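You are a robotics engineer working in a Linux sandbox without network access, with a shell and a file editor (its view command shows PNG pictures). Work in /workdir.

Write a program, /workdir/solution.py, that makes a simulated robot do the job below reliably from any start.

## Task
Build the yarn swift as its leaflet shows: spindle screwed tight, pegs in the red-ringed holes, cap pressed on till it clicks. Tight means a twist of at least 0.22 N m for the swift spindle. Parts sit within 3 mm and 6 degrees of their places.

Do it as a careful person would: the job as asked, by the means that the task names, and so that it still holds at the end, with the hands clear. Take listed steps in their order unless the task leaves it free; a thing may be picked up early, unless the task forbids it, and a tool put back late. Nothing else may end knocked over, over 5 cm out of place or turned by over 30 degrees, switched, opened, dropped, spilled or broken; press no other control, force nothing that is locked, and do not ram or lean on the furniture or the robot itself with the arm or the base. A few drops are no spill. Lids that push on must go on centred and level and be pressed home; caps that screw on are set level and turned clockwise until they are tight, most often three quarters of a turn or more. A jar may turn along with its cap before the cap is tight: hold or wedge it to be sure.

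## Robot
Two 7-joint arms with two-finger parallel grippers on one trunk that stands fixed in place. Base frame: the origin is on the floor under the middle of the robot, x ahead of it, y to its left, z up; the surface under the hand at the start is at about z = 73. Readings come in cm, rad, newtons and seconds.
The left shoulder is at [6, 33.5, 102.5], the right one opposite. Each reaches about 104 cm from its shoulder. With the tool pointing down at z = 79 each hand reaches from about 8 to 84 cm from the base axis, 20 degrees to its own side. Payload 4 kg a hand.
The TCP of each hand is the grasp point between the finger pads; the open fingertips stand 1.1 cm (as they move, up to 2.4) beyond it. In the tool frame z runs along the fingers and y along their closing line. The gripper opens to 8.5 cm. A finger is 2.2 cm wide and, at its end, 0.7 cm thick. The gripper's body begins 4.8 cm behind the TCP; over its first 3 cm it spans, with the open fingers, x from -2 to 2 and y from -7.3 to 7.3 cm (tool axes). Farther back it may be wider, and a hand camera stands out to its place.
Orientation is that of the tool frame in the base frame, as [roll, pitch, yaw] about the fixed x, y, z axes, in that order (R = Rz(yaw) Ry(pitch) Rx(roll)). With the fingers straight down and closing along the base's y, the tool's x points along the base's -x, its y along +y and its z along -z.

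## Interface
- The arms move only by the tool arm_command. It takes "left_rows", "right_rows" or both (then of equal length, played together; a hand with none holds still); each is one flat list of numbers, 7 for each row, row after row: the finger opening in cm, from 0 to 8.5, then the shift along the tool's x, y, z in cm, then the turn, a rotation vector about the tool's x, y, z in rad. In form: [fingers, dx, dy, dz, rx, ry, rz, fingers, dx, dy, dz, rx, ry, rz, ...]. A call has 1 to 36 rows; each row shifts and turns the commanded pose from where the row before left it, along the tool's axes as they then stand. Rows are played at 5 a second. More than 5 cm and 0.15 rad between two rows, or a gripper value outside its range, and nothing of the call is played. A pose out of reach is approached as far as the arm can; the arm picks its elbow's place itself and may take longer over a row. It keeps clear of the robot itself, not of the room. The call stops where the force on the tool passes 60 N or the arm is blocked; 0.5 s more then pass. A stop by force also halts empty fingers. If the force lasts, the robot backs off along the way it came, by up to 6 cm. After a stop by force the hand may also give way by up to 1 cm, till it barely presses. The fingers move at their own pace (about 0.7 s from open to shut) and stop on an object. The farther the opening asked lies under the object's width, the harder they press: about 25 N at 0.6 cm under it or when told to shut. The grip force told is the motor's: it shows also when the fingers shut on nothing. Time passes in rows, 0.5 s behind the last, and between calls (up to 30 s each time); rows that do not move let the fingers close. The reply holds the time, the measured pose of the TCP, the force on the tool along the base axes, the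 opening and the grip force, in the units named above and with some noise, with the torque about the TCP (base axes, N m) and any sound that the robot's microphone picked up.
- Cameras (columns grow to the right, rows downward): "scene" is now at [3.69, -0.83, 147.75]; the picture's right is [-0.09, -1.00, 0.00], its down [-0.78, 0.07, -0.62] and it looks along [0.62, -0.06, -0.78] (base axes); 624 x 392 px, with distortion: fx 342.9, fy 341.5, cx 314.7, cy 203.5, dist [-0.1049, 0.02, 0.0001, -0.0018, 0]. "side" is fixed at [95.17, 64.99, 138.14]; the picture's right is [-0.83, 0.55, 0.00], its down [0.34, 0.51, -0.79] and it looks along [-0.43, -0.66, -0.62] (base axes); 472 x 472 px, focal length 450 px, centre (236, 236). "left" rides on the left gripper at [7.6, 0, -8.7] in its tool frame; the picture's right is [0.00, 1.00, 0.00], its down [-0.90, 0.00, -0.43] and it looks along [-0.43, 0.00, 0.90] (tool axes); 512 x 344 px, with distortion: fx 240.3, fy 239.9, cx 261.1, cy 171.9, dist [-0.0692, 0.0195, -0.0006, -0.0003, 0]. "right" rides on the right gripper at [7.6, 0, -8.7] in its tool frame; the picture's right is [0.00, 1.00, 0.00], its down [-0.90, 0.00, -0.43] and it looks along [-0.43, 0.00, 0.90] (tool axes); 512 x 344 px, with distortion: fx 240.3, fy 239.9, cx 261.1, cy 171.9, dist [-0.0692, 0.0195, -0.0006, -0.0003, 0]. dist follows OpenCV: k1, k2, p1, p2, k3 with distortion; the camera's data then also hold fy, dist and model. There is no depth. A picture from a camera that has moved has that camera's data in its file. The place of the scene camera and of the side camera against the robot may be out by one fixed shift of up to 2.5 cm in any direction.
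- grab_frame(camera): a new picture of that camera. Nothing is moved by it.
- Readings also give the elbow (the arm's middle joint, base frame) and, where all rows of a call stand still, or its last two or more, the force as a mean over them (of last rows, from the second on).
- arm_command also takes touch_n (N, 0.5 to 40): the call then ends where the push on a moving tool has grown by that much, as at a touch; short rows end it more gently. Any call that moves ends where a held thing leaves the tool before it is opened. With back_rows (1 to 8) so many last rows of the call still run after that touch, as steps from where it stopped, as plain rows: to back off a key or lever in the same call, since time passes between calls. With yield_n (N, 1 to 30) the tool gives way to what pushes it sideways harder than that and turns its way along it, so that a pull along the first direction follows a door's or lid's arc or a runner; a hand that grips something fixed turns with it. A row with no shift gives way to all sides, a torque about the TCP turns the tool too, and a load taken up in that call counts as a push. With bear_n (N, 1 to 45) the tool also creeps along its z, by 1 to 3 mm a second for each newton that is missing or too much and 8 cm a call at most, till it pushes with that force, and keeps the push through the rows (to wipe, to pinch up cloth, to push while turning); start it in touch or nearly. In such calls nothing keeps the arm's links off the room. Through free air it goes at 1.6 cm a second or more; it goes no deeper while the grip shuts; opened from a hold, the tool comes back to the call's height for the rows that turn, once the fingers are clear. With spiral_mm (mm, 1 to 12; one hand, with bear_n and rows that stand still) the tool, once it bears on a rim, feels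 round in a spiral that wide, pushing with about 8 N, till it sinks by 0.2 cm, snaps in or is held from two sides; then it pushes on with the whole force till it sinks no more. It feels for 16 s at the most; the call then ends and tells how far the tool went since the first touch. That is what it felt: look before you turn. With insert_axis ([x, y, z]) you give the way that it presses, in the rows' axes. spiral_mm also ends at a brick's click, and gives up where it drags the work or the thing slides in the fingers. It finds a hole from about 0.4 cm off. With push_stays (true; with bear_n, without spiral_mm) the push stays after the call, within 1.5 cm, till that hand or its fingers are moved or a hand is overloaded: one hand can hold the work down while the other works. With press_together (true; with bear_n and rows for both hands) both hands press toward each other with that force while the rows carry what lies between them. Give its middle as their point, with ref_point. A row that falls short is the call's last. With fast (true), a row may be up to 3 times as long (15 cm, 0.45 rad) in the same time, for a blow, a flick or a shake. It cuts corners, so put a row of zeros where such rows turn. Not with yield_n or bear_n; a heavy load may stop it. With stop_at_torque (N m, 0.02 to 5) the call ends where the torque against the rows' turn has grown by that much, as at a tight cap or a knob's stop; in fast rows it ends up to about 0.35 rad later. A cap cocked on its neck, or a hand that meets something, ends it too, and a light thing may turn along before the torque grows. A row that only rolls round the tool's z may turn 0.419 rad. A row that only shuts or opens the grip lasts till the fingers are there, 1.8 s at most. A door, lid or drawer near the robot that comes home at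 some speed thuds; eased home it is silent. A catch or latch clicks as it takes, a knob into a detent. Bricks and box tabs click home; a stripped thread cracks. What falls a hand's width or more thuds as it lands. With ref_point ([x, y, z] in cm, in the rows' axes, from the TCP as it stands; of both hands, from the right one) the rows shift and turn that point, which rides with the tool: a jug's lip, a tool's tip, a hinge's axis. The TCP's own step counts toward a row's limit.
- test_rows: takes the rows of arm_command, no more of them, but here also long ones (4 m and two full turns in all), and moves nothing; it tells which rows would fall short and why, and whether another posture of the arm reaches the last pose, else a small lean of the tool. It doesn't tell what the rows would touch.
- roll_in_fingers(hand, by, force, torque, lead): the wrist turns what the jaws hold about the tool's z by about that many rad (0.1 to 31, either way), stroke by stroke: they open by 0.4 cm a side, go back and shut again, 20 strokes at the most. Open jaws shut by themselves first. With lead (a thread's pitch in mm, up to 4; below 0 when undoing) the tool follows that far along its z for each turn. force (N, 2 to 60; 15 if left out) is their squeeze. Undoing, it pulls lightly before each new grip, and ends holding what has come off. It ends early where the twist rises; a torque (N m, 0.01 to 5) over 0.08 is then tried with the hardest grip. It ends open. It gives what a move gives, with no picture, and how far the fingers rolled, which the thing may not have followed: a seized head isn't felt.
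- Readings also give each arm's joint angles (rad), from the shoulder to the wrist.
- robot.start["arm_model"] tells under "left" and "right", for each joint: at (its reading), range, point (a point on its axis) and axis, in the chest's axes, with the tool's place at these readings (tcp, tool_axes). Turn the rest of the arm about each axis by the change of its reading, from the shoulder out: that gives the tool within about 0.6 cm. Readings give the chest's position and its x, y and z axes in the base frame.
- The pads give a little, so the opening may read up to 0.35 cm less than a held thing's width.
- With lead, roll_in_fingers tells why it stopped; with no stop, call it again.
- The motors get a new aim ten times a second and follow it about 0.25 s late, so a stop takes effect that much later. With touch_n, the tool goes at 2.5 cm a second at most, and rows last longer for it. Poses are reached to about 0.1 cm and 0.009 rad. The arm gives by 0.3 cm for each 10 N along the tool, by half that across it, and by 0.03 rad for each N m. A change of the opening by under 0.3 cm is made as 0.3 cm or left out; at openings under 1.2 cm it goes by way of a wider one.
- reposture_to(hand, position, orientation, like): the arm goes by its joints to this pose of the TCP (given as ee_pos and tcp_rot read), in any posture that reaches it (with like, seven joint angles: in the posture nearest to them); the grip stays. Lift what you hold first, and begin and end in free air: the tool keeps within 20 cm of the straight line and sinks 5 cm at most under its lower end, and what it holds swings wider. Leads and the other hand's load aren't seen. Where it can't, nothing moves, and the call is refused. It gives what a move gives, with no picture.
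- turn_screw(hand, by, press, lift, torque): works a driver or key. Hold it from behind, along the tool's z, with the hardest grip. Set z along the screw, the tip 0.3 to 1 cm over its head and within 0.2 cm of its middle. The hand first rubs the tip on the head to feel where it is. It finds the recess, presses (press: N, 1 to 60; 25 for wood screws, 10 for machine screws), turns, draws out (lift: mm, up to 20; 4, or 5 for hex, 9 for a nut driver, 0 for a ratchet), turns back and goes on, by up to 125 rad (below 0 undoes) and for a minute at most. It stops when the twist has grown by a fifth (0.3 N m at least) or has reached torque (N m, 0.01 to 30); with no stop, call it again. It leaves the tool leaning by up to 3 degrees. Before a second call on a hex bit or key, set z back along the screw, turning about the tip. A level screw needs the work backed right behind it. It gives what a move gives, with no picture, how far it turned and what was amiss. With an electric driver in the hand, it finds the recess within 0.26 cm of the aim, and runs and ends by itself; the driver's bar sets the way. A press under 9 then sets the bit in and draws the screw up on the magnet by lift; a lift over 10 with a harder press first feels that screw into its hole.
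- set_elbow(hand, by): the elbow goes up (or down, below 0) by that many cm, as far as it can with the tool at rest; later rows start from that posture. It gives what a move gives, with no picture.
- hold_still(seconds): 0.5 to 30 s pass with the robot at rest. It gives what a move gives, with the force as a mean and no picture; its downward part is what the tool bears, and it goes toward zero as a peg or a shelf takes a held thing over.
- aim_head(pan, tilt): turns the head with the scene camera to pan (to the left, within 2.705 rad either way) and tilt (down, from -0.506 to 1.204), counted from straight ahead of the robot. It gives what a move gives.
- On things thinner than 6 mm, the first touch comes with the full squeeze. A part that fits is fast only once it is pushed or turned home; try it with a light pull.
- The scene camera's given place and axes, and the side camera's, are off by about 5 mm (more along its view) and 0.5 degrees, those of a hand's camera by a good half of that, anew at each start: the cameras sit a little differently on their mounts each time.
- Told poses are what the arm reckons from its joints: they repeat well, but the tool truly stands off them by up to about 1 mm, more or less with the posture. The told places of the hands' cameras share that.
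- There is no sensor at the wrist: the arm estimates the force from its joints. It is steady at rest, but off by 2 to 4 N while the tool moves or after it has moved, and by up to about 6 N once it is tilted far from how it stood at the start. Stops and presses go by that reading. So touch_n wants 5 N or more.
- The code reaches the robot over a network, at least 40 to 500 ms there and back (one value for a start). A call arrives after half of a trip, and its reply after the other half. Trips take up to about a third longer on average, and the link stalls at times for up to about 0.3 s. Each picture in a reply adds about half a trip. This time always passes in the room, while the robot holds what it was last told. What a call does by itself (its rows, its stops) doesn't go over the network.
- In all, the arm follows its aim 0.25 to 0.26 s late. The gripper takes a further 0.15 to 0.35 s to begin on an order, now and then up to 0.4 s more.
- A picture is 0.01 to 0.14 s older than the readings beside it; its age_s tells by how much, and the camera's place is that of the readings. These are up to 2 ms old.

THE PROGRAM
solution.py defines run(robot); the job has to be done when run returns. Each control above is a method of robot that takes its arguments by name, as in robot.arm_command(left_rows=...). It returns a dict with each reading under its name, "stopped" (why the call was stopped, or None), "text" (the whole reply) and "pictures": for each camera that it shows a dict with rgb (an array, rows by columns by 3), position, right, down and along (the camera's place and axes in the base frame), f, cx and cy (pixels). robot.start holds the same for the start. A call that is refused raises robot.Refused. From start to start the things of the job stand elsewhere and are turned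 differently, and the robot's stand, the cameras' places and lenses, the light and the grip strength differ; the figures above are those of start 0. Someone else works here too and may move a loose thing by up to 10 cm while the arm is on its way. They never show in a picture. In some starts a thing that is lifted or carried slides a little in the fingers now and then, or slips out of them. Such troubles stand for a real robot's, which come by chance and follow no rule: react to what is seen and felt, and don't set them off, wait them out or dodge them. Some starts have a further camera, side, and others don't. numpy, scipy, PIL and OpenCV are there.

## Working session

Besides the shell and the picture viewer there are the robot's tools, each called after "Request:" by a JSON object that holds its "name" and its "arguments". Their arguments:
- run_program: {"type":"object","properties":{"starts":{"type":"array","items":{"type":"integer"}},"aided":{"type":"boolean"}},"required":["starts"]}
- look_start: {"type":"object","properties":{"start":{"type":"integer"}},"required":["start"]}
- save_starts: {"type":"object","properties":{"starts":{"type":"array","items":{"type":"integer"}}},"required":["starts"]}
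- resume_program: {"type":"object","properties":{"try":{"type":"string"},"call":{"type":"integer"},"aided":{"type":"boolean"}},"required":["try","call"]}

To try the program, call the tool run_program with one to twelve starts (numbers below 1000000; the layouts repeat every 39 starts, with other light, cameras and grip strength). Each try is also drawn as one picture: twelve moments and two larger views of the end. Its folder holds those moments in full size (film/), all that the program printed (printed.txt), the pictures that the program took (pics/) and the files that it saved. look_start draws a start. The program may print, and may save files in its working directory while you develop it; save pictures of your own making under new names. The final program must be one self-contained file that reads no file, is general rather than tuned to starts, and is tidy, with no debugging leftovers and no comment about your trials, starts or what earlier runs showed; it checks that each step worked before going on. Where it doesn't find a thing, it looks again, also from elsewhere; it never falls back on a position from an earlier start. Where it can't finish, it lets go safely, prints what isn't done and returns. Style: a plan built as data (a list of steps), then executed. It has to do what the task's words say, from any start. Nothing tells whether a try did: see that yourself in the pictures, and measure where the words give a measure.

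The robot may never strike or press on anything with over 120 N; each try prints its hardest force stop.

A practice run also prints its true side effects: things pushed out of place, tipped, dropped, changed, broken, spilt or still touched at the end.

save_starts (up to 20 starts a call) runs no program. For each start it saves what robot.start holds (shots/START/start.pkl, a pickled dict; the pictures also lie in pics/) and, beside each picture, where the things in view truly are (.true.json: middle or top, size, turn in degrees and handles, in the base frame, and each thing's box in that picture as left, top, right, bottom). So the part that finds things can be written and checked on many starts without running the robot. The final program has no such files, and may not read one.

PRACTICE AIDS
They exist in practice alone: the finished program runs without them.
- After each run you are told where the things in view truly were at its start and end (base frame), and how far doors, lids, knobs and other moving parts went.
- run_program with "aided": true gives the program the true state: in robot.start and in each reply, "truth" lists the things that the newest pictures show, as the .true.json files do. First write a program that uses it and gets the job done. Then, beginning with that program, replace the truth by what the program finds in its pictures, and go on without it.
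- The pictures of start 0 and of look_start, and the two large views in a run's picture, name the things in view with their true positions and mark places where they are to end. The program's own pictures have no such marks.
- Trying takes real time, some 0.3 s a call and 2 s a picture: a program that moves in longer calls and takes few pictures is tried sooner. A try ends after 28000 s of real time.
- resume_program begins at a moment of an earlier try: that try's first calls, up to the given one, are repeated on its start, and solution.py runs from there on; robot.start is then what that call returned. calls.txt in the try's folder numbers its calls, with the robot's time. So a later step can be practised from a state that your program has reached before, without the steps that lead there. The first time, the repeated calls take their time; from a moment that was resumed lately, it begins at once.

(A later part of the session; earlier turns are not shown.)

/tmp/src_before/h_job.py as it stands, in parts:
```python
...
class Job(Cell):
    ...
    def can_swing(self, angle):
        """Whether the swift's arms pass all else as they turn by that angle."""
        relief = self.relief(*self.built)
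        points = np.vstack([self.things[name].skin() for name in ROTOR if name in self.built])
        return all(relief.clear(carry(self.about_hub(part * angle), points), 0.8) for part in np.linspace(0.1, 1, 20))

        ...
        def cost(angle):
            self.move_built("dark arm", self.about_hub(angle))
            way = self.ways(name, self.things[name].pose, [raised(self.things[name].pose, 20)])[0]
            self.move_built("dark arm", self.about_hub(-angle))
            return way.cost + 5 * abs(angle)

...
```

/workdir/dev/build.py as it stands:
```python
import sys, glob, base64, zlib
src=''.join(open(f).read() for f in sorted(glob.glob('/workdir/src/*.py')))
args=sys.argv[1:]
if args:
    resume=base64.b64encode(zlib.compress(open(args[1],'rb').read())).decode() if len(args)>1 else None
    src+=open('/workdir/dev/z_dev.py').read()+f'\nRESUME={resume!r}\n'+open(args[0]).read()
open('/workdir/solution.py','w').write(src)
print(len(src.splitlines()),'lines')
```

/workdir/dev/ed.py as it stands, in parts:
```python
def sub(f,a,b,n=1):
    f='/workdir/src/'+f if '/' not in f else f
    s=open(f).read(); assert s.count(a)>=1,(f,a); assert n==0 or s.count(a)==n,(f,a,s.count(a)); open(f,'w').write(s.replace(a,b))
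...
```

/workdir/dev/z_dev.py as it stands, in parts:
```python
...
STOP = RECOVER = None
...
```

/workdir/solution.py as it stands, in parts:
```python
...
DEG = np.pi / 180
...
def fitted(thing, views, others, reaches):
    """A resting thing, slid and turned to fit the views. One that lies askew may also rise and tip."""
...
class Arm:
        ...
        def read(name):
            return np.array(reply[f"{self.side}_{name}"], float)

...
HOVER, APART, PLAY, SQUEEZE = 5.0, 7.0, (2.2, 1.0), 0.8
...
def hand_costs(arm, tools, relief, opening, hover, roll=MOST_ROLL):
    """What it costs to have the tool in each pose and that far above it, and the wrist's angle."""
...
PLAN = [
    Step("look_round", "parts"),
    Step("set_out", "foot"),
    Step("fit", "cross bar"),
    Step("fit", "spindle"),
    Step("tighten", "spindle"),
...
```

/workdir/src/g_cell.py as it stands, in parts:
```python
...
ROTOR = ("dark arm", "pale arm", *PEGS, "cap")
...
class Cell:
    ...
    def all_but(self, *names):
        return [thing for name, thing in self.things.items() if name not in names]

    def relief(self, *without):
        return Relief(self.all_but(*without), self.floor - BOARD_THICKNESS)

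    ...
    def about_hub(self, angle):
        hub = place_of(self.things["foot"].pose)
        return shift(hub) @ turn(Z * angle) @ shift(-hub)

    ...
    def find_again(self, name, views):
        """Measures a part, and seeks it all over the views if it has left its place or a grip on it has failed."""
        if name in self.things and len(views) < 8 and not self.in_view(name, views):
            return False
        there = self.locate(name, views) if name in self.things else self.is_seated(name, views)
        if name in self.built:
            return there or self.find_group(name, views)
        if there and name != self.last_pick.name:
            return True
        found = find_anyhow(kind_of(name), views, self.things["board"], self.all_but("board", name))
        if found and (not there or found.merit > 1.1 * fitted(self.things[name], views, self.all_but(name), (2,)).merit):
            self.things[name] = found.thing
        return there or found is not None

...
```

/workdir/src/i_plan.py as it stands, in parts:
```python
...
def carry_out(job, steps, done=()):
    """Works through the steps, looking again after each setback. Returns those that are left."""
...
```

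```bash
cd /workdir; cat src/h_job.py src/i_plan.py
```

```text
# ---------------------------------------------------------------- the steps

TWIST, PUSHES = 0.3, (28, 40)
# Parts that are held right over their seat, on the base's axis, and so bear being pressed on a rim.
FELT_IN = ("spindle", "washer", "cap")
# What a hand sweeps as it rolls about its fingers, in the tool's frame.
ROLLING_HAND = Shape([rod((4.5, 2.4), (7.5, -4), (7.5, -8)), rod((10.3, -7.5), (10.3, -16)),
                      rod((4.7, -16), (4.7, -35))])


class Job(Cell):
    """The steps of the plan. Each one checks its outcome, and raises a Setback if it failed."""

    def ways(self, name, start, goals, entry=0.0):
        """How to take a part to each goal, rather not with a hand or from a side that has failed."""
        failed = {arm: [pick.tool for pick in self.failed_picks if pick[:2] == (name, arm)] for arm in self.arms}
        return transfers(kind_of(name), start, goals, failed, self.relief(name), entry)

    def free_poses(self, name, part, site, any_way_up=False):
        """Poses on the board in which a part is out of the way, at the nearest few spots."""
        def is_free(spots, outline, margin):
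            points = carry_each(spots, outline * [1, 1, 0])
            free = on_board(board, points, -1.0 if name in BARS else 3.0).all(1)
            free &= relief.clear(points + Z * (margin / 2 + 0.1), margin)
            return free & (room_left(site, name, points) > margin - 1.2)

        board, relief = self.things["board"], Relief(self.all_but(name), self.floor - 1)
        rests = [lying(part.kind, 0, 0, 0, 0)] if part.kind in BODIES else []
        if any_way_up or part.kind not in ("peg", "spindle"):
            rests.append(shift(-Z * part.shape.low[2]))
        for step, margin in ((3.0, 2.2), (1.5, 1.2)):
            spots = board_poses(board, step, np.arange(0, 180 if name in BARS else 360, 10 * step))
            poses = np.vstack([spots[in_batches(is_free, spots, footprint(part.at(rest)), margin)] @ rest
                               for rest in rests])
            if len(poses):
                break
        middles = carry_each(poses, ((part.shape.low + part.shape.high) / 2)[None])[:, 0]
        far = length(middles - middle_of(part)) + np.maximum(middles[:, 0] - 62, 0)
        return poses[np.argsort(far)[:48]]

    def set_aside(self, name, site):
        """Lays a part out of the way, so that it can be fitted from there with one grip."""
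        if "dark arm" in self.built:
            self.uncover(name)
        seat = self.seat(name) if self.built else site @ on_site(name)
        goals = self.free_poses(name, self.things[name], site)
        if not len(goals):
            raise Setback(f"there is no room to lay the {name} down")
        there, onward = (self.ways(name, start, goals) for start in (self.things[name].pose, seat))
        costs = [first.cost + min(second.cost, 40) for first, second in zip(there, onward)]
        if not np.isfinite(min(costs)):
            raise Setback(f"no hand can take the {name} as it lies")
        way = there[np.argmin(costs)]
        self.pick(name, way)
        self.set_down(way.arm, way.goal)

    def can_swing(self, angle):
        """Whether the swift's arms pass all else as they turn by that angle."""
        relief = self.relief(*self.built)
        points = np.vstack([self.things[name].skin() for name in ROTOR if name in self.built])
        return all(relief.clear(carry(self.about_hub(part * angle), points), 0.8) for part in np.linspace(0.1, 1, 20))

    def swing(self, angle):
        """Turns the swift's arms on the spindle by that angle, with the open fingers as a fork."""
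        rotor, reach, opening = self.things["dark arm"].pose, 8.5, WIDTHS["dark arm"] + PLAY[1]
        forks = np.array([turn(Z * end * DEG) @ shift([reach, 0, 0.4]) @ turn(Y * tilt * DEG) @ DOWN
                          @ turn(Z * roll) @ shift(-Z * fingertip(opening)) for tilt in (0, -15) for roll in (0, np.pi)
                          for end in range(0, 360, 90 if "pale arm" in self.built else 180)])
        whole = angle + np.copysign(PLAY[1] / 2 / (reach + 1.1), angle)
        plans = []
        for arm in self.arms:
            costs, wrists = hand_costs(arm, rotor @ forks, self.relief(*ROTOR[:2]), opening, HOVER)
            ends, last = hand_costs(arm, self.about_hub(whole) @ rotor @ forks, self.relief(*self.built), opening, HOVER)
            costs += ends + 0.1 * np.abs(wrists - arm.joints[6]) + np.abs(last - wrists)
            plans.append((costs.min(), arm, forks[costs.argmin()]))
        cost, arm, fork = min(plans, key=lambda plan: plan[0])
        if not (np.isfinite(cost) and self.can_swing(angle)):
            raise Setback("the swift's arms cannot be turned")
        self.close_in(arm, "dark arm", fork, opening)
        arc = [self.about_hub(part) @ arm.aim for part in np.linspace(0, whole, int(abs(whole) / 0.03) + 3)]
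        turned_through = play({arm: arc + arc[-1:]}, touch_n=10)
        self.move_built("dark arm", self.about_hub(angle) if turned_through else arm.pose @ inverse(arc[0]))
        arm.go(raised(arm.aim, HOVER), step=1.2)
        if not self.locate("dark arm", [arm.look()]):
            raise Setback("the swift's arms are not where they were turned to")

    def uncover(self, name):
        """Swings the swift's arms aside, if they keep the hands from a part."""
        def cost(angle):
            self.move_built("dark arm", self.about_hub(angle))
            way = self.ways(name, self.things[name].pose, [raised(self.things[name].pose, 20)])[0]
            self.move_built("dark arm", self.about_hub(-angle))
            return way.cost + 5 * abs(angle)

        if np.isinf(cost(0)):
            costs = {angle: cost(angle) for angle in np.array([20, -20, 35, -35, 50, -50]) * DEG if self.can_swing(angle)}
            if np.isinf(min(costs.values(), default=np.inf)):
                raise Setback(f"no hand can take the {name} as it lies")
            self.swing(min(costs, key=costs.get))

    def square(self, _):
        """Turns the swift's arms to where the leaflet shows them against the base, if they have left it."""
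        for tries_left in (2, 1, 0):
            off = wrap(yaw_of(self.seat("dark arm")) - yaw_of(self.things["dark arm"].pose), np.pi)
            if abs(off) < 3.5 * DEG:
                return
            if tries_left:
                self.swing(off)
        raise Setback("the swift's arms do not stay where they are turned to")

    def turn_over(self, name):
        """Passes a bar that lies upside down to the other hand, which lays it down the right way up."""
        in_air = [flat(50, 0, self.floor + 15, yaw) for yaw in np.arange(0, 180, 30) * DEG]
        way = min(self.ways(name, self.things[name].pose, in_air), key=lambda way: way.cost)
        if way.arm is None:
            raise Setback(f"no hand can take the {name} as it lies")
        self.pick(name, way)
        giver, taker = way.arm, way.arm.other
        meeting = handover(giver, self.relief())
        if meeting is None:
            raise Setback(f"the hands cannot pass the {name} between them")
        give, take, held = meeting
        self.travel(giver, give)
        taker.opening = WIDTHS[name] + PLAY[0]
        self.travel(taker, giver.pose @ take @ shift(-Z * APART))
        taker.go(giver.pose @ take, step=0.6, touch_n=10)
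        taker.fingers(WIDTHS[name] - SQUEEZE)
        taken = taker.grips(WIDTHS[name]) and length(place_of(taker.pose - giver.pose @ take)) < 0.6
        leaving = giver if taken else taker
        leaving.fingers(WIDTHS[name] + PLAY[0])
        if taken:
            giver.held, taker.held, taker.held_name, taker.destination = None, part_at(name, held), name, None
        leaving.go(leaving.aim @ shift(-Z * APART), step=1.2)
        self.park(leaving)
        if not (taken and self.put_down(taker)):
            raise Setback(f"the {name} could not be turned over")

    def in_the_way(self, site):
        loose = [name for name in PARTS[1:] if name in self.things and name not in self.built]
        return [name for name in loose if room_left(site, name, footprint(self.things[name])) < -0.7]

    def make_room(self, site):
        for name in self.in_the_way(site):
            self.set_aside(name, site)

    def set_out(self, name):
        """Puts the foot where there is room for the whole swift, unless it lies there already."""
        missing = [part for part in PARTS if part not in self.things]
        if missing:
            self.search(missing)
        if is_overturned(self.things[name]):
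            self.turn_over(name)
        foot = self.things[name].pose
        sites = np.vstack([foot[None], board_poses(self.things["board"], 1.5, np.arange(0, 180, 15))])
        trouble = np.full(len(sites), 1.5)
        trouble[0] = np.inf if is_askew(self.things[name]) or abs(foot[2, 3] - self.floor) > 0.3 else 0
        for site in sites[np.argsort(in_batches(site_costs, sites, self.things) + trouble)[:40]]:
            if all(len(self.free_poses(part, self.things[part], site)) for part in self.in_the_way(site)):
                self.make_room(site)
                break
        costs = in_batches(site_costs, sites, self.things) + trouble
        if costs.argmin() > 0:
            best = np.argsort(costs)[:6]
            ways = self.ways(name, foot, sites[best])
            way = ways[np.argmin(costs[best] + [0.3 * way.cost for way in ways])]
            if way.arm is None:
                raise Setback(f"no hand can take the {name} as it lies")
            self.pick(name, way)
            self.set_down(way.arm, way.goal)
            if not self.locate(name, [way.arm.look()]):
                raise Setback(f"the {name} is not where it was put")
        self.built = [name]

    def fetch(self, name):
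        """Takes a part with a grip that can fit it, laying it down anew first if it must."""
        site, entry = self.things["foot"].pose, JOINTS[name].entry
        self.make_room(site)
        if is_overturned(self.things[name]):
            self.turn_over(name)
        for turns_left in (3, 2, 1, 0):
            way = self.ways(name, self.things[name].pose, [self.seat(name)], entry)[0]
            if way.cost < LAST_RESORT or not turns_left:
                break
            self.set_aside(name, site)
            if "dark arm" in self.built:
                self.square(name)
        if way.arm is None:
            raise Setback(f"no grip serves to fit the {name}")
        self.pick(name, way)
        way.arm.destination = inverse(self.seat(name)) @ way.goal
        return way.arm

    def yields(self, arm, name):
        """Whether the arm of the swift has given way under a peg, as it does when the peg misses the hole."""
        mark, hole = JOINTS[name].marks[0], place_of(self.seat(name))
        motion, share, _ = refit([self.things[mark]], [arm.look()], self.all_but(mark),
                                 (0.15, 0.15, 0.3, 0.02, 0.02, 0.01), (16, 4, 3, 2))
        return share < 0.35 or length(carry(motion, hole) - hole) > 0.6

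    def comes_along(self, name, views, rise):
        """Whether what a part goes on has risen with it, as it does when the part has caught after all."""
        mark = JOINTS[name].marks[0]
        thing, spread = self.things[mark], (0.3, 0.3, 0.1, 0.03, 0.03, 0.03)
        low, high = (refit([thing.at(raised(thing.pose, by))], views, self.all_but(mark), spread, (8, 4, 3, 2))[1]
                     for by in (0, rise))
        return high > low + 0.15

    def lower(self, arm, lookers, unsure):
        """Lines the held part up by the cameras and lowers it. If it does not go in, lifts it again."""
        name, joint = arm.held_name, JOINTS[arm.held_name]
        for rounds in range(4):
            views = [hand.look() for hand in lookers]
            seat = self.measure(arm, views, unsure and not rounds)
            if self.line_up(arm, views[0].tool, seat, joint.entry + 0.35) < 0.12 and rounds:
                break

        def height():
            return (arm.pose @ arm.held.pose)[2, 3] - seat[2, 3]

        def sinks(push):
            arm.go(raised(arm.aim, joint.release - height() - 0.2), step=0.15, touch_n=push)
            return height() < joint.release + (0.4 if name in BARS else 0.5)

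        is_in = sinks(6) or sinks(12 if name in FELT_IN else 7)
        if unsure and name in FELT_IN and not is_in:
            play({arm: [arm.aim] * 2}, bear_n=8, spiral_mm=4, insert_axis=(-arm.aim[2, :3]).tolist())
            is_in = sinks(6)
        if is_in and not (name in PEGS and self.yields(arm, name)):
            return True
        lowest = arm.pose
        arm.go(raised(arm.aim, joint.entry + 0.8 - height()), step=0.4)
        if name in FELT_IN and self.comes_along(name, [arm.look()], arm.pose[2, 3] - lowest[2, 3]):
            arm.go(lowest, step=0.15)
            return True
        return False

    def fit(self, name):
        """Brings a part over its seat, has the other hand watch, lowers the part and lets it go."""
        if name in self.built:
            return
        arm, joint = self.holder_of(name) or self.fetch(name), JOINTS[name]
        self.travel(arm, raised(self.seat(name) @ arm.destination @ inverse(arm.held.pose), joint.entry + 1.4))
        mouth = place_of(self.seat(name)) + Z * (joint.entry + arm.held.shape.low[2] + 0.4)
        watched = self.watch(arm.other, mouth) or self.watch(arm.other, mouth, (20, 42, 64), (30, 38, 46))
        lookers = [arm, arm.other] if watched else [arm]
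        for hand in self.arms:
            hand.heard_click = False
        if not any(self.lower(arm, lookers, unsure) for unsure in (False, True, True)):
            raise Setback(f"the {name} did not go in")
        self.let_go(arm)
        self.confirm(name, [arm.look(), arm.other.look()], joint.rest)

    def holds(self, arm, sweeping):
        """Grips on the ends of the base that keep clear of a rolling hand, with their costs."""
        tools = np.array([self.things[name].pose @ turn(Z * end) @ shift([8.3, 0, 0.25 + 1.1 * np.sin(tilt)])
                          @ turn(Y * tilt) @ DOWN @ turn(Z * roll) @ shift(-Z * fingertip(WIDTHS[name]))
                          for name in BASE[:2] for end in (0, np.pi) for roll in (0, np.pi)
                          for tilt in np.arange(25, 61, 5) * DEG])
        costs, _ = hand_costs(arm, tools, self.relief(*BASE[:2]), WIDTHS["foot"] + PLAY[1], HOVER)
        points = hand_points(arm, WIDTHS["foot"])
        gaps = np.array([sweeping.distance(carry(tool, points)).min() for tool in tools])
        costs += np.where(gaps < 1.5, np.inf, 4 - gaps) - 0.15 * arm.sign * tools[:, 1, 3]
        return tools, costs

    def tighten(self, name):
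        """Screws the spindle down with one hand while the other keeps the base from turning."""
        knob = raised(self.seat(name), 1.3 + fingertip(WIDTHS[name]))
        turning = np.array([pose @ DOWN for pose in likenesses(name, knob)])
        plans = []
        for arm in self.arms:
            costs, wrists = hand_costs(arm, turning, self.relief(name), WIDTHS[name] + PLAY[0], HOVER)
            costs += 0.3 * np.abs(wrists)
            holds, hold_costs = self.holds(arm.other, Thing("palm", ROLLING_HAND, turning[0]))
            plans.append((costs.min() + hold_costs.min(), arm, turning[costs.argmin()], holds[hold_costs.argmin()]))
        cost, arm, tool, hold = min(plans, key=lambda plan: plan[0])
        if not np.isfinite(cost):
            raise Setback("the hands cannot both get at the base")
        helper, foot = arm.other, self.things["foot"]
        tool, hold = inverse(foot.pose) @ tool, inverse(foot.pose) @ hold
        self.close_in(helper, "foot", hold, WIDTHS["foot"] + PLAY[1])
        helper.fingers(WIDTHS["foot"] - SQUEEZE)
        if not helper.grips(WIDTHS["foot"]):
            raise Setback("the fingers did not close on the base")
        self.close_in(arm, "foot", tool, WIDTHS[name] + PLAY[0])
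        for _ in range(5):
            arm.call("roll_in_fingers", by=31.0, force=20, torque=TWIST, lead=10 * THREAD_PITCH)
            if arm.stopped:
                break
        tight = "torque asked" in (arm.stopped or "")
        arm.fingers(WIDTHS[name] + PLAY[1])
        helper.fingers(WIDTHS["foot"] + PLAY[1])
        arm.go(raised(arm.aim, HOVER + 1), step=1.5)
        helper.go(raised(helper.aim, HOVER), step=1.5)
        if self.confirm(name, [arm.look(), helper.look()]) > 0.25 or not tight:
            raise Setback(f"the {name} is not tight yet")

    def press(self, name):
        """Pushes the cap home with shut fingertips, till it clicks."""
        if any(arm.heard_click for arm in self.arms):
            return
        tops = likenesses(name, raised(self.seat(name), CAP_HEIGHT))
        tools = np.vstack([tops @ turn(Y * tilt * DEG) @ DOWN @ shift(-Z * fingertip(0)) for tilt in (0, -12, 12)])
        plans = []
        for arm in self.arms:
            costs, wrists = hand_costs(arm, tools, self.relief(name), 0, HOVER)
            costs += 0.15 * np.abs(wrists - arm.joints[6]) + 0.05 * length(place_of(arm.pose - tops[0]))
            plans.append((costs.min(), arm, tools[costs.argmin()]))
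        cost, arm, tool = min(plans, key=lambda plan: plan[0])
        if not np.isfinite(cost):
            raise Setback(f"no hand can get at the {name}")
        self.travel(arm, raised(tool, 3.0))
        arm.fingers(0)
        arm.go(raised(tool, 0.6), step=0.6)
        for push in PUSHES:
            arm.go(raised(tool, -2.0), step=0.1, touch_n=push)
            arm.go(raised(tool, 0.6), step=0.6)
            if arm.heard_click:
                break
        arm.go(raised(tool, HOVER), step=1.2)
        arm.fingers(FULL_OPENING)
        self.confirm(name, [arm.look(), arm.other.look()])
        if not arm.heard_click:
            raise Setback(f"the {name} did not click")

    def inspect(self, _):
        """Looks at the whole swift from both sides, to see that nothing has come out of it."""
        hub = place_of(self.seat("cap"))
        views = [arm.look() for arm in self.arms if self.watch(arm, hub, (25, 38), (36, 42))]
        if not (views and self.locate("foot", views) and self.locate("dark arm", views)):
            raise Setback("the swift is not where it was")
        for name in (*PEGS, "cap"):
            spread = (0.1,) * 3 + (0.01,) * 3
            _, share, amount = refit([self.things[name]], views, self.all_but(name), spread, (4, 3, 2))
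            if share < 0.25 and amount > 5 * share:
                self.built.remove(name)
                del self.things[name]
                raise Setback(f"the {name} does not show in its seat")

    def stand_clear(self, _):
        for arm in self.arms:
            self.park(arm)

    def put_down(self, arm, any_way_up=False):
        """Leaves the held part on a free spot of the board. Tells whether there was one for it, as it is held."""
        part = arm.held.at(arm.pose @ arm.held.pose)
        goals = self.free_poses(arm.held_name, part, self.things["foot"].pose if self.built else None, any_way_up)
        goals = np.array([likenesses(part.kind, goal) for goal in goals]).reshape(-1, 4, 4)
        costs, _ = hand_costs(arm, goals @ inverse(arm.held.pose), self.relief(), WIDTHS[part.kind] + PLAY[1], 2.0)
        if np.isfinite(costs).any():
            self.set_down(arm, goals[costs.argmin()])
        return arm.held is None

    def give_up(self, arm):
        """Empties the hand, if need be right below where it is, and takes it away."""
        if arm.has_lost_load():
            arm.held = None
        with suppress(Setback):
            if arm.held:
                self.put_down(arm, True)
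        if arm.held:
            arm.go(raised(arm.aim, self.floor - arm.aim[2, 3]), step=0.4, touch_n=6)
            self.let_go(arm)
        self.park(arm)

    def look_round(self, _):
        self.survey()

    def recover(self, name, doubt_all):
        """After a setback: frees the hands, and looks again for the swift and for the parts that are in doubt."""
        places = []
        self.failed_picks.append(self.last_pick)
        for arm in self.arms:
            if arm.has_lost_load():
                places.append(np.r_[place_of(arm.pose @ arm.held.pose)[:2], self.floor])
                arm.held = None
            if arm.held is None and arm.width < FULL_OPENING - 1:
                arm.fingers(arm.width + 1.5)
            if arm.pose[2, 3] < self.floor + 22:
                arm.go(raised(arm.aim, 5.0), step=1.2)
        if "board" in self.things:
            sought = [part for part in ("foot", "dark arm") if part in self.built]
            sought += [part for part in PARTS if part not in self.built and not self.holder_of(part)
                       and (doubt_all or part in (name, self.last_pick.name) or part not in self.things)]
            self.search(sought, places)
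        if self.built == ["foot"] and np.isinf(site_costs(self.things["foot"].pose[None], self.things)[0]):
            self.built = []
        for arm in self.arms:
            if arm.held and not self.put_down(arm) and arm.destination is None:
                raise Setback(f"there is no room to lay the {arm.held_name} down")


# ---------------------------------------------------------------- the plan

Step = namedtuple("Step", "action part")
PLAN = [
    Step("look_round", "parts"),
    Step("set_out", "foot"),
    Step("fit", "cross bar"),
    Step("fit", "spindle"),
    Step("tighten", "spindle"),
    Step("fit", "washer"),
    Step("fit", "dark arm"),
    Step("fit", "pale arm"),
    *(Step("fit", peg) for peg in PEGS),
    Step("fit", "cap"),
    Step("press", "cap"),
    Step("inspect", "swift"),
    Step("square", "arms"),
    Step("stand_clear", "hands"),
]
ATTEMPTS = 14


def in_words(step):
    return f"{step.part} ({step.action.replace('_', ' ')})"


def carry_out(job, steps, done=()):
    """Works through the steps, looking again after each setback. Returns those that are left."""
    setbacks, shaken = Counter(), False
    while True:
        done = [step for step in done if step.part in job.built or step.part not in PARTS]
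        left = [step for step in steps if step not in done]
        if not left or setbacks[left[0]] == ATTEMPTS:
            return left
        step = left[0]
        try:
            if shaken:
                job.recover(step.part, doubt_all=setbacks[step] % 3 == 0)
                shaken = False
            else:
                getattr(job, step.action)(step.part)
                done.append(step)
        except Exception as trouble:
            print(f"{in_words(step)}: {trouble}")
            setbacks[step] += 1
            shaken = True


def run(robot):
    job = Job(robot)
    left = carry_out(job, PLAN)
    if left:
        print("Not done:", ", ".join(map(in_words, left)))
        for arm in job.arms:
            with suppress(Exception):
                job.give_up(arm)
```

```bash
cd /workdir; cat runs/029_start82/printed.txt | head -40; ls runs/029_start82 | head -40; cat dev/lg.sh; grep -n -B12 -A12 "no free way" runs/029_start82/log.txt | cut -c1-220 | head -90
```

```text
spindle (fit): the spindle did not come up (stopped in row 5 (right hand): the held thing left the tool; the commanded pose is now the measured one)
washer (fit): the right hand has no free way
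cap (fit): the right hand did not get there (stopped in row 7 (right hand): the held thing left the tool; the commanded pose is now the measured one)
sim time 878.8 calls 320 MB 249
calls.txt
film
film.png
fit001_0.jpg
fit002_0.jpg
fit003_0.jpg
fit004_0.jpg
fit005_0.jpg
fit006_0.jpg
fit007_0.jpg
fit008_0.jpg
fit008_1.jpg
fit009_0.jpg
fit009_1.jpg
fit010_0.jpg
fit010_1.jpg
fit011_0.jpg
fit012_0.jpg
fit013_0.jpg
fit014_0.jpg
fit015_0.jpg
fit016_0.jpg
fit017_0.jpg
fit018_0.jpg
fit019_0.jpg
fit019_1.jpg
fit019_2.jpg
fit020_0.jpg
fit021_0.jpg
fit022_0.jpg
fit023_0.jpg
fit023_1.jpg
fit024_0.jpg
fit024_1.jpg
fit025_0.jpg
fit025_1.jpg
fit026_0.jpg
fit027_0.jpg
fit028_0.jpg
fit028_1.jpg
#!/bin/bash
# usage: lg.sh run from-pattern [lines]
grep -v "joints allow a turn about the tool's z of: \[[-0-9., ]*\]$" /workdir/runs/$1/log.txt | sed -n "/$2/,\$p" | sed 's/; the commanded pose.*//; s/| stopped in row.*//; s/ q\[.*\] / /; s/the force on the tool changed by as much as was asked/TOUCH/; s/ (left hand)//; s/ (right hand)//; s/arm_com //' | grep -v "joints allow a turn about the tool's z of: \[[-0-9., ]*\] *$" | grep -v "^travel\|^line_up\| look " | cut -c1-230 | head -${3:-60}
258-     fit28 compare [ 0.003  0.025  0.017  0.006 -0.006  0.001] [ 0.046 -0.065 -0.01   0.     0.     0.007] [-0.002  0.003 -0.     0.    -0.     0.003] [ 0.   0.  -0.1  0.   0.  -0. ] [ 0.007 -0.052 -0.004  0.001  0.0
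259-=== tighten spindle at call 110
260-      foot       [42.44 -1.92 73.83]  87.9
261-      cross bar  [42.44 -1.92 73.83]  177.9
262-      spindle    [42.44 -1.92 75.85]  87.9
263-fit washer
264-pick washer [right cost 0.8 open 6.2]
265-travel right 
266-park left
267-  #111 t442.7 arm_com l n25  p[42.9, 46.03, 99.89] w4.43/0 F[-0.4, -1.4, 1.7] M[0.35, 0.17, -0.19] q[-0.5, 0.3, -0.2, 1.7, 0.1, 1.2, 1.3] 
268-park right
269-  #112 t448.1 arm_com r n20  p[42.78, -45.98, 99.79] w6.2/0 F[1.4, 0.7, -0.3] M[-0.24, 0.33, -0.08] q[-0.8, 0.3, -0.6, 1.7, 0.2, 1.2, 1.2] 
270:  SETBACK in travel: the right hand has no free way
271:  SETBACK in pick: the right hand has no free way
272:  SETBACK in fit: the right hand has no free way
273-recover washer
274-  #113 t450.3 arm_com l n1  p[42.9, 46.04, 99.9] w5.92/0 F[-0.3, -1.4, 1.4] M[0.31, 0.09, -0.17]  
275-  #114 t451.6 arm_com r n1  p[42.78, -45.98, 99.8] w7.69/0 F[1.4, 0.6, -0.1] M[-0.23, 0.34, -0.08]  
276-search  
277-watch left   
278-  #115 t455.2 arm_com l n11  p[41.93, 45.66, 92.02] w8.53/0 F[-0.1, -1.0, 0.8] M[0.21, 0.11, 0.02] q[-0.8, 0.5, -0.4, 1.8, -0.0, 1.1, 2.3] 
279-  #116 look left pic33
280-find_again foot 
281-find_again washer 
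282-locate washer 
283-     fit29 locate [-0.018 -0.052  0.    -0.     0.    -0.001] wash:84/98
284-     anyhow washer [39.5 35.8 74.8] yaw 0 z [0. 0. 1.] over False share 0.86 merit 64
```

```bash
cd /workdir; python3 dev/build.py; awk 'length>120{print FILENAME": "FNR": "length}' src/*.py; python3 -m pyflakes solution.py 2>&1 | head; python3 - <<'E'
import ast,re,collections
src=open('/workdir/solution.py').read()
t=ast.parse(src)
names=[]
for n in ast.walk(t):
    if isinstance(n,(ast.FunctionDef,ast.ClassDef)): names.append(n.name)
for n in t.body:
    if isinstance(n,ast.Assign):
        for tg in n.targets:
            for m in ast.walk(tg):
                if isinstance(m,ast.Name): names.append(m.id)
    if isinstance(n,(ast.Import,ast.ImportFrom)):
        for a in n.names: names.append(a.asname or a.name)
for n in ast.walk(t):
    if isinstance(n,ast.Attribute) and isinstance(n.ctx,ast.Store): names.append(n.attr)
for nm in sorted(set(names)):
    c=len(re.findall(r'\b'+re.escape(nm)+r'\b',src))
    if c<2: print(nm,c)
# unused args/locals
for f in ast.walk(t):
    if isinstance(f,ast.FunctionDef):
        loads={m.id for m in ast.walk(f) if isinstance(m,ast.Name) and isinstance(m.ctx,ast.Load)}
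        stores={m.id for m in ast.walk(f) if isinstance(m,ast.Name) and isinstance(m.ctx,ast.Store)}|{a.arg for a in f.args.args}
        u=[s for s in stores-loads if s not in('_','self')]
        if u: print(f.name,u)
E
grep -n "print\|open(\|truth" solution.py
```

```text
2324 lines
src/g_cell.py: 286: 121
src/h_job.py: 75: 121
src/h_job.py: 98: 122
python3.13: No module named pyflakes
run 1
1468:def footprint(thing):
1478:            room = room_left(sites, name, footprint(thing))
1910:            poses = np.vstack([spots[in_batches(is_free, spots, footprint(part.at(rest)), margin)] @ rest
2017:        return [name for name in loose if room_left(site, name, footprint(self.things[name])) < -0.7]
2312:            print(f"{in_words(step)}: {trouble}")
2321:        print("Not done:", ", ".join(map(in_words, left)))
```

```bash
cd /workdir; sed -n 284,320p runs/029_start82/log.txt | cut -c1-200; ls runs/029_start82/*.pkl; cat dev/plan_test.py | head -50; cat dev/z_dev.py | head -80
```

```text
     anyhow washer [39.5 35.8 74.8] yaw 0 z [0. 0. 1.] over False share 0.86 merit 64
watch right   
  #117 t463.2 arm_com r n20  p[39.78, 18.67, 84.21] w8.49/0 F[1.1, -2.1, -0.5] M[0.16, 0.31, -0.05] q[0.2, 0.9, -0.8, 1.8, 0.0, 0.0, 1.0] 
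  #118 look right pic34
find_again foot 
watch right   
  #119 t467.3 arm_com r n14  p[38.74, 4.67, 88.98] w8.49/0 F[-0.2, 0.3, 0.4] M[-0.28, -0.05, -0.15] q[0.9, 0.7, -0.3, 1.4, 0.5, 1.2, 0.8] 
  #120 look right pic35
find_again foot 
locate foot 
     fit30 locate [ 0.021 -0.038  0.014  0.    -0.    -0.001] [ 0.004 -0.001  0.     0.     0.     0.003] foot:0/0 cros:0/0 spin:0/0 foot:0/0 cros:0/0 spin:0/0 foot:97/112 cros:101/108 spin:97/135
fit washer
pick washer [left cost 0.6 open 6.2]
travel left 
  #121 t471.8 arm_com l n11  p[39.76, 35.86, 81.6] w6.23/0 F[-0.5, -0.8, 0.8] M[0.09, 0.26, -0.07] q[-0.5, 0.6, -0.5, 2.0, 0.3, 0.8, 2.5] 
  #122 look left pic36
locate washer 
     fit31 locate [ 0.027  0.051 -0.    -0.     0.    -0.005] wash:60/78
  #123 t473.3 arm_com l n2  p[39.86, 36.04, 80.5] w6.23/0 F[-0.6, -1.4, 1.0] M[0.23, -0.01, 0.0]  
  #124 t475.9 arm_com l n10 {'touch_n': 8} p[39.82, 36.06, 76.45] w6.23/0 F[-1.0, -1.0, 1.6] M[0.22, 0.14, 0.02] q[-0.5, 0.7, -0.4, 2.0, 0.4, 0.6, 2.4] 
     > left joints allow a turn about the tool's z of: [1.396, -5.061]
  #125 t478.0 arm_com l n1  p[39.85, 36.05, 76.5] w3.97/22 F[-0.9, -0.6, 1.3] M[0.31, 0.12, -0.2]  
  #126 t479.7 arm_com l n5  p[39.91, 36.08, 79.53] w3.97/23 F[-0.3, -0.5, 0.6] M[0.12, 0.16, -0.3]  
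travel left 
park right
  #127 t484.0 arm_com r n17  p[42.96, -46.07, 99.92] w8.49/0 F[-0.7, -0.1, 1.2] M[-0.17, -0.03, -0.13] q[-0.3, 0.2, 0.1, 1.7, -0.0, 1.2, 1.4] 
  #128 t487.6 arm_com l n14  p[42.77, -1.72, 85.64] w3.97/23 F[0.3, 0.4, 1.3] M[-0.02, 0.32, 0.03] q[0.4, 0.7, -0.5, 1.5, 0.2, 1.0, 1.6] 
watch right 
  #129 t495.1 arm_com r n36  p[31.64, -5.19, 99.08] w8.49/0 F[0.0, -2.1, -0.3] M[0.04, -0.15, -0.03] q[-0.8, -0.8, -1.3, 2.1, -0.7, 0.8, -3.0] 
  #130 t496.4 arm_com r n9  p[31.61, -5.18, 99.11] w8.49/0 F[0.0, -2.2, -0.5] M[0.05, -0.16, -0.03] q[-0.8, -0.8, -1.3, 2.1, -0.7, 0.8, -3.0] 
  #131 t500.3 arm_com r n15  p[42.35, -13.87, 95.18] w8.49/0 F[1.1, -1.1, 1.4] M[-0.13, 0.24, -0.01] q[-0.2, 0.4, -0.3, 2.0, -0.7, 0.9, -1.2] 
lower left  
  #132 look left pic37
  #133 look right pic38
compare washer     
     fit32 compare [ 0.098  0.002 -0.05   0.001  0.001  0.   ] [ 0.138 -0.021 -0.033  0.    -0.001  0.003] [ 0.008 -0.001  0.    -0.    -0.     0.002] [ 0.    -0.     0.008  0.    -0.    -0.   ] [ 0.0
line_up left   
runs/029_start82/pics.pkl
runs/029_start82/state_110.pkl
runs/029_start82/state_13.pkl
runs/029_start82/state_142.pkl
runs/029_start82/state_162.pkl
runs/029_start82/state_184.pkl
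runs/029_start82/state_207.pkl
runs/029_start82/state_226.pkl
runs/029_start82/state_24.pkl
runs/029_start82/state_248.pkl
runs/029_start82/state_268.pkl
runs/029_start82/state_304.pkl
runs/029_start82/state_315.pkl
runs/029_start82/state_318.pkl
runs/029_start82/state_320.pkl
runs/029_start82/state_44.pkl
runs/029_start82/state_92.pkl
exec(open('/workdir/dev/lib.py').read())
class R: pass
def make(n):
    r=R(); r.start=pickle.load(open(f'/workdir/shots/{n}/start.pkl','rb'))
    j=Job(r); k=0
    for t in truth(n):
        if t.kind=='leaflet': continue
        if t.kind=='peg': k+=1; j.things[f'peg {k}']=t
        elif t.kind=='spindle':
            yaw=np.random.default_rng(n).uniform(0,6.28); j.things['spindle']=t.at(lying('spindle',*t.pose[:2,3],73.9,yaw))
        else: j.things[t.kind]=t
    j.set_board(j.things['board'])
    for a in j.arms:
        a.aim=a.pose=j.rest_pose(a); a.joints=a.chain.solve([a.aim])[0][0]
    return j
def pick(self,name,way):
    self.out+=f' {name[:2]}{name[-1] if name in PEGS else ""}:{way.arm.side[0]}{way.cost:.1f}'
    way.arm.held,way.arm.held_name=self.things.pop(name).at(inverse(way.hold[1])),name
def set_down(self,arm,goal):
    self.things[arm.held_name]=arm.held.at(goal); arm.held=None; self.out+='*'
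Job.pick=pick; Job.set_down=set_down; Job.locate=lambda *a:True; Arm.look=lambda s:None
if __name__=='__main__':
  for n in (map(int,sys.argv[1:]) if sys.argv[1:] else range(39)):
    j=make(n); j.out=''; t0=time.time()
    try:
        j.set_out('foot'); f=j.things['foot'].pose; l=inverse(j.things['board'].pose)@f
        j.out+=f' @{f[:2,3].round(0)}{l[:2,3].round(0)}{yaw_of(l)/DEG%180:.0f} c{site_costs(f[None],j.things)[0]:.1f}'
        for name in PARTS[1:]:
            a=j.fetch(name); j.things[name]=a.held.at(j.seat(name)); a.held=None; j.built.append(name)
    except Setback as e: j.out+=' !!'+str(e)
    print(n,j.out,f'{time.time()-t0:.0f}s',flush=True)


# ================================================================ development hooks
import pickle, time as _time, base64, zlib
np.set_printoptions(suppress=True, linewidth=200, precision=3)
LOG = open('log.txt', 'w')
COUNT = [0, 0]
def note(*a):
    print(*a, file=LOG, flush=True)
def six(P):
    return np.r_[P[:3, 3], rotation_vector(P)]
class Spy:
    def __init__(s, robot):
        s._r = robot; s.start = robot.start; s.Refused = robot.Refused; s.truth = {}; s.t = 0; s.pics = []
    def __getattr__(s, name):
        f = getattr(s._r, name)
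        def call(**k):
            r = f(**k); COUNT[0] += 1
            if name == 'grab_frame':
                p = r['pictures'][k['camera']]; s.pics.append(dict(p, call=COUNT[0], cam=k['camera']))
                note(f'  #{COUNT[0]} look {k["camera"]} pic{len(s.pics)-1}')
                return r
            s.t = r.get('time', s.t); s.last = r
            sides = [h for h in ('left', 'right') if h + '_rows' in k or k.get('hand') == h] or ['left', 'right']
            o = {a: b for a, b in k.items() if not a.endswith('_rows') and a not in ('like', 'orientation', 'hand')}
            n = max([len(b) // 7 for a, b in k.items() if a.endswith('_rows')] + [0])
            for h in sides:
                if h + '_ee_pos' not in r: note(r['text']); break
                note(f'  #{COUNT[0]} t{s.t:.1f} {name[:7]} {h[0]} n{n} {o or ""} p{r[h+"_ee_pos"]} w{r[h+"_width"]}/{r[h+"_grasp_force"]:.0f} F{r[h+"_wrist_force"]} M{r[h+"_moment"]}',
                     f'q{np.round(r[h+"_joint angles"],1).tolist()}' if n > 8 or name == 'reposture_to' else '', r['stopped'] or '')
            extra = [l for l in r['text'].split('\n') if not l.startswith(('left_', 'right_', 'time', 'chest', 'head'))]
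            if extra and (o or 'heard' in r['text']): note('     >', ' | '.join(extra)[:400])
            return r
        return call
def overlay(view, things, blockers, scale=3, pad=20):
    im = cv2.resize(np.clip(view.image[:, :, ::-1], 0, 255).astype(np.uint8), None, fx=scale, fy=scale, interpolation=cv2.INTER_CUBIC)
    allp = [np.zeros((0, 2))]
    for t, bl in zip(things, blockers):
        _, px, nr, w = visible_edges(view, t, bl); allp.append(px)
        for p, ww in zip(px, w):
            cv2.circle(im, tuple(int(v) for v in np.round(((p + 0.5) * scale - 0.5) * 16)), 14, (255, 255, 0) if ww > 0.35 else (255, 0, 255), -1, cv2.LINE_AA, 4)
    allp = np.vstack(allp)
    if len(allp):
        lo = np.maximum((allp.min(0) - pad) * scale, 0).astype(int); hi = ((allp.max(0) + pad) * scale).astype(int)
        im = im[lo[1]:hi[1], lo[0]:hi[0]]
    return im
_adjust = adjust
DRAW = [None]
def adjust(sights, spreads, reaches):
    values, scores = _adjust(sights, spreads, reaches)
    if DRAW[0]:
        COUNT[1] += 1
        note(f'     fit{COUNT[1]} {DRAW[0]}', *values.round(3), ' '.join(f'{s.thing.kind[:4]}:{a:.0f}/{b:.0f}' for s, (a, b) in zip(sights, scores)))
        for k, v in enumerate(dict.fromkeys(s.view for s in sights)):
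            ss = [s for s in sights if s.view is v]
            cv2.imwrite(f'fit{COUNT[1]:03d}_{k}.jpg', overlay(v, [moved(s, values) for s in ss], [s.blockers for s in ss]))
    return values, scores
def trace(cls, name, draw=False):
    if not hasattr(cls, name): return
    f = getattr(cls, name)
    def g(self, *a, **k):
        d = ' '.join(x if isinstance(x, str) else x.side if isinstance(x, Arm) else getattr(x, 'part', '') if isinstance(x, tuple) and hasattr(x, 'part') else f'[{x.arm.side} cost {x.cost:.1f} open {x.opening:.1f}]' if isinstance(x, Transfer) else '' for x in a)
        note(f'{name} {d}'); old = DRAW[0]; DRAW[0] = name if draw else None
        try: return f(self, *a, **k)
        except Setback as e:
            note(f'  SETBACK in {name}: {e}'); raise
        except Exception as e:
            import traceback; note('  ERROR', traceback.format_exc()); print('ERROR in', name, repr(e)); raise
        finally: DRAW[0] = old
    setattr(cls, name, g)
for _n in ('survey', 'pick', 'let_go', 'park', 'watch', 'travel', 'line_up', 'search', 'set_down', 'set_aside', 'recover', 'fit', 'tighten', 'set_out', 'find_again', 'find_loose', 'lower', 'press', 'inspect', 'put_down', 'give_up', 'turn_over', 'swing', 'uncover'):
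    trace(Job, _n)
for _n in ('locate', 'compare', 'yields', 'turns_out_reversed'):
    trace(Job, _n, True)
_find_anyhow = find_anyhow
def find_anyhow(kind, *a):
    f = _find_anyhow(kind, *a)
    note('     anyhow', kind, f and f'{middle_of(f.thing).round(1)} yaw {yaw_of(f.thing.pose)/DEG:.0f} z {f.thing.pose[:3,2].round(2)} over {is_overturned(f.thing)} share {f.share:.2f} merit {f.merit:.0f}')
    return f
def state(cell, number):
```

```bash
cd /workdir; cat dev/ed.py; python3 - <<'E'
exec(open('/workdir/dev/ed.py').read())
sub('g_cell.py','''        if found and (not there or found.merit > 1.1 * fitted(self.things[name], views, self.all_but(name), (2,)).merit):
            self.things[name] = found.thing
''','''        to_beat = 1.1 * fitted(self.things[name], views, self.all_but(name), (2,)).merit if there else 0
        if found and found.merit > to_beat:
            self.things[name] = found.thing
''',1)
sub('h_job.py','''        plans = []
        for arm in self.arms:
            costs, wrists = hand_costs(arm, rotor @ forks, self.relief(*ROTOR[:2]), opening, HOVER)
            ends, last = hand_costs(arm, self.about_hub(whole) @ rotor @ forks, self.relief(*self.built), opening, HOVER)
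''','''        plans, swung = [], self.about_hub(whole) @ rotor
        for arm in self.arms:
            costs, wrists = hand_costs(arm, rotor @ forks, self.relief(*ROTOR[:2]), opening, HOVER)
            ends, last = hand_costs(arm, swung @ forks, self.relief(*self.built), opening, HOVER)
''',1)
sub('h_job.py','''            costs = {angle: cost(angle) for angle in np.array([20, -20, 35, -35, 50, -50]) * DEG if self.can_swing(angle)}
''','''            angles = np.array([20, -20, 35, -35, 50, -50]) * DEG
            costs = {angle: cost(angle) for angle in angles if self.can_swing(angle)}
''',1)
E
python3 dev/build.py; awk 'length>120{print FILENAME": "FNR": "length}' solution.py; python3 -c "import ast;ast.parse(open('/workdir/solution.py').read())"; grep -n -i "start [0-9]\|trial\|debug\|TODO\|earlier run" solution.py; tail -30 solution.py; md5sum solution.py; cp solution.py dev/final_v1.py
```

```text
def sub(f,a,b,n=1):
    f='/workdir/src/'+f if '/' not in f else f
    s=open(f).read(); assert s.count(a)>=1,(f,a); assert n==0 or s.count(a)==n,(f,a,s.count(a)); open(f,'w').write(s.replace(a,b))
def between(f,a,b,new):
    """replace from the start of a up to (not including) b"""
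    f='/workdir/src/'+f if '/' not in f else f
    s=open(f).read(); assert s.count(a)==1,(f,a,s.count(a)); i=s.index(a); j=s.index(b,i+len(a)) if b else len(s); open(f,'w').write(s[:i]+new+s[j:])
2326 lines
524:        trials = best + scale * spreads * random.normal(size=(400,) + spreads.shape)
525:        trials[0] = best
526:        total = -0.3 * ((trials / np.maximum(spreads, 1e-6)) ** 2).sum((1, 2))
528:            total += match(edges, trials.reshape(400, -1) @ jacobian.T, slack)[1] @ edges.weights
529:        best = trials[total.argmax()]
def carry_out(job, steps, done=()):
    """Works through the steps, looking again after each setback. Returns those that are left."""
    setbacks, shaken = Counter(), False
    while True:
        done = [step for step in done if step.part in job.built or step.part not in PARTS]
        left = [step for step in steps if step not in done]
        if not left or setbacks[left[0]] == ATTEMPTS:
            return left
        step = left[0]
        try:
            if shaken:
                job.recover(step.part, doubt_all=setbacks[step] % 3 == 0)
                shaken = False
            else:
                getattr(job, step.action)(step.part)
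                done.append(step)
        except Exception as trouble:
            print(f"{in_words(step)}: {trouble}")
            setbacks[step] += 1
            shaken = True


def run(robot):
    job = Job(robot)
    left = carry_out(job, PLAN)
    if left:
        print("Not done:", ", ".join(map(in_words, left)))
        for arm in job.arms:
            with suppress(Exception):
                job.give_up(arm)
d6273ac339a27204cd042bab5c81ac69  solution.py
```

View /workdir/start0/pics/000_scene.png

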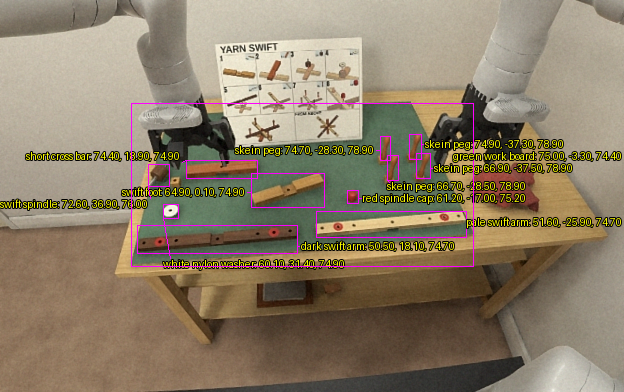

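```bash
cd /workdir; grep -n "carry_out" dev/*.py | grep -v final_v1; python3 - <<'E'
exec(open('/workdir/dev/ed.py').read())
sub('i_plan.py','def carry_out(job, steps, done=()):','def carry_out(job, steps):')
sub('i_plan.py','setbacks, shaken = Counter(), False','done, setbacks, shaken = [], Counter(), False')
sub('c_vision.py','trials','draws',0)
E
sed -n '/^def state/,$p' dev/z_dev.py
```

```text
dev/z_dev.py:116:        left = carry_out(job, PLAN[:STOP], PLAN[:first])
def state(cell, number):
    return dict(things={n: (t.kind, t.pose) for n, t in cell.things.items()}, over=[n for n, t in cell.things.items() if is_overturned(t)], built=list(cell.built), floor=cell.floor, number=number,
                arms=[dict(mount=a.mount, aim=a.aim, opening=a.opening, held=a.held and (a.held.kind, a.held.pose), held_name=a.held_name, destination=a.destination) for a in cell.arms],
                model=cell.arms[0].robot.start['arm_model'], call=COUNT[0])
SEEN = {}
def save(cell, tag, number):
    note(f'=== {tag} at call {COUNT[0]}')
    for n, t in cell.things.items():
        if n != 'leaflet' and (n not in SEEN or not np.allclose(SEEN[n], t.pose)):
            note(f'      {n:10s}', t.pose[:3, 3].round(2), t.pose[:3, 2].round(2) if t.pose[2, 2] < .999 else '', round(yaw_of(t.pose) / DEG, 1)); SEEN[n] = t.pose
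    pickle.dump(state(cell, number), open(f'state_{COUNT[0]}.pkl', 'wb'))
def begin(robot):
    spy = Spy(robot)
    S = pickle.loads(zlib.decompress(base64.b64decode(RESUME))) if RESUME else None
    if S:
        spy.start = dict(robot.start, arm_model=S['model']); COUNT[0] = S['call']
        spy.start.setdefault('chest position', [0, 0, 102.47]); spy.start.setdefault('chest axes', np.eye(3))
    cell = Job(spy)
    if S:
        cell.things = {n: Thing(k, (OVERTURNED if n in S.get('over', ()) else SHAPES)[k], p) for n, (k, p) in S['things'].items()}; cell.built = S['built']; cell.floor = S['floor']
        for a, d in zip(cell.arms, S['arms']):
            a.mount, a.aim, a.opening, a.held_name, a.destination = d['mount'], d['aim'], d['opening'], d['held_name'], d['destination']
            a.held = d['held'] and Thing(d['held'][0], SHAPES[d['held'][0]], d['held'][1])
    return spy, cell, S['number'] if S else 0
def finish(spy):
    pickle.dump(spy.pics, open('pics.pkl', 'wb'))
STOP = RECOVER = None
def run(robot):
    spy, job, first = begin(robot)
    for action in {s.action for s in PLAN}:
        def wrapped(part, action=action, f=getattr(job, action)):
            f(part)
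            if Step(action, part) in PLAN: save(job, f'{action} {part}', PLAN.index(Step(action, part)) + 1)
        setattr(job, action, wrapped)
    try:
        if RECOVER: job.recover(PLAN[first].part, False)
        left = carry_out(job, PLAN[:STOP], PLAN[:first])
        if left:
            print('Not done', left[0]); save(job, 'gave up', PLAN.index(left[0]))
            for arm in job.arms:
                with suppress(Setback, robot.Refused): job.give_up(arm)
    finally:
        finish(spy); import resource; print('sim time', spy.t, 'calls', COUNT[0], 'MB', resource.getrusage(0).ru_maxrss // 1024)
```

```bash
cd /workdir; python3 - <<'E'
exec(open('/workdir/dev/ed.py').read())
sub('/workdir/dev/z_dev.py',"left = carry_out(job, PLAN[:STOP], PLAN[:first])","left = carry_out(job, PLAN[first:STOP])")
E
python3 dev/build.py; awk 'length>120' solution.py; OMP_NUM_THREADS=1 python3 -c "import solution; print(len(solution.PLAN))"; rm -rf __pycache__; md5sum solution.py; cp solution.py dev/final_v1.py; df -h /workdir | tail -1; free -m
```

```text
2326 lines
17
4ff82b0c39da375a83c6c8b9e917ed08  solution.py
/dev/vda        252G   11G   71G  14% /
               total        used        free      shared  buff/cache   available
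Mem:            3984         424        3059          13         756        3560
Swap:              0           0           0
```

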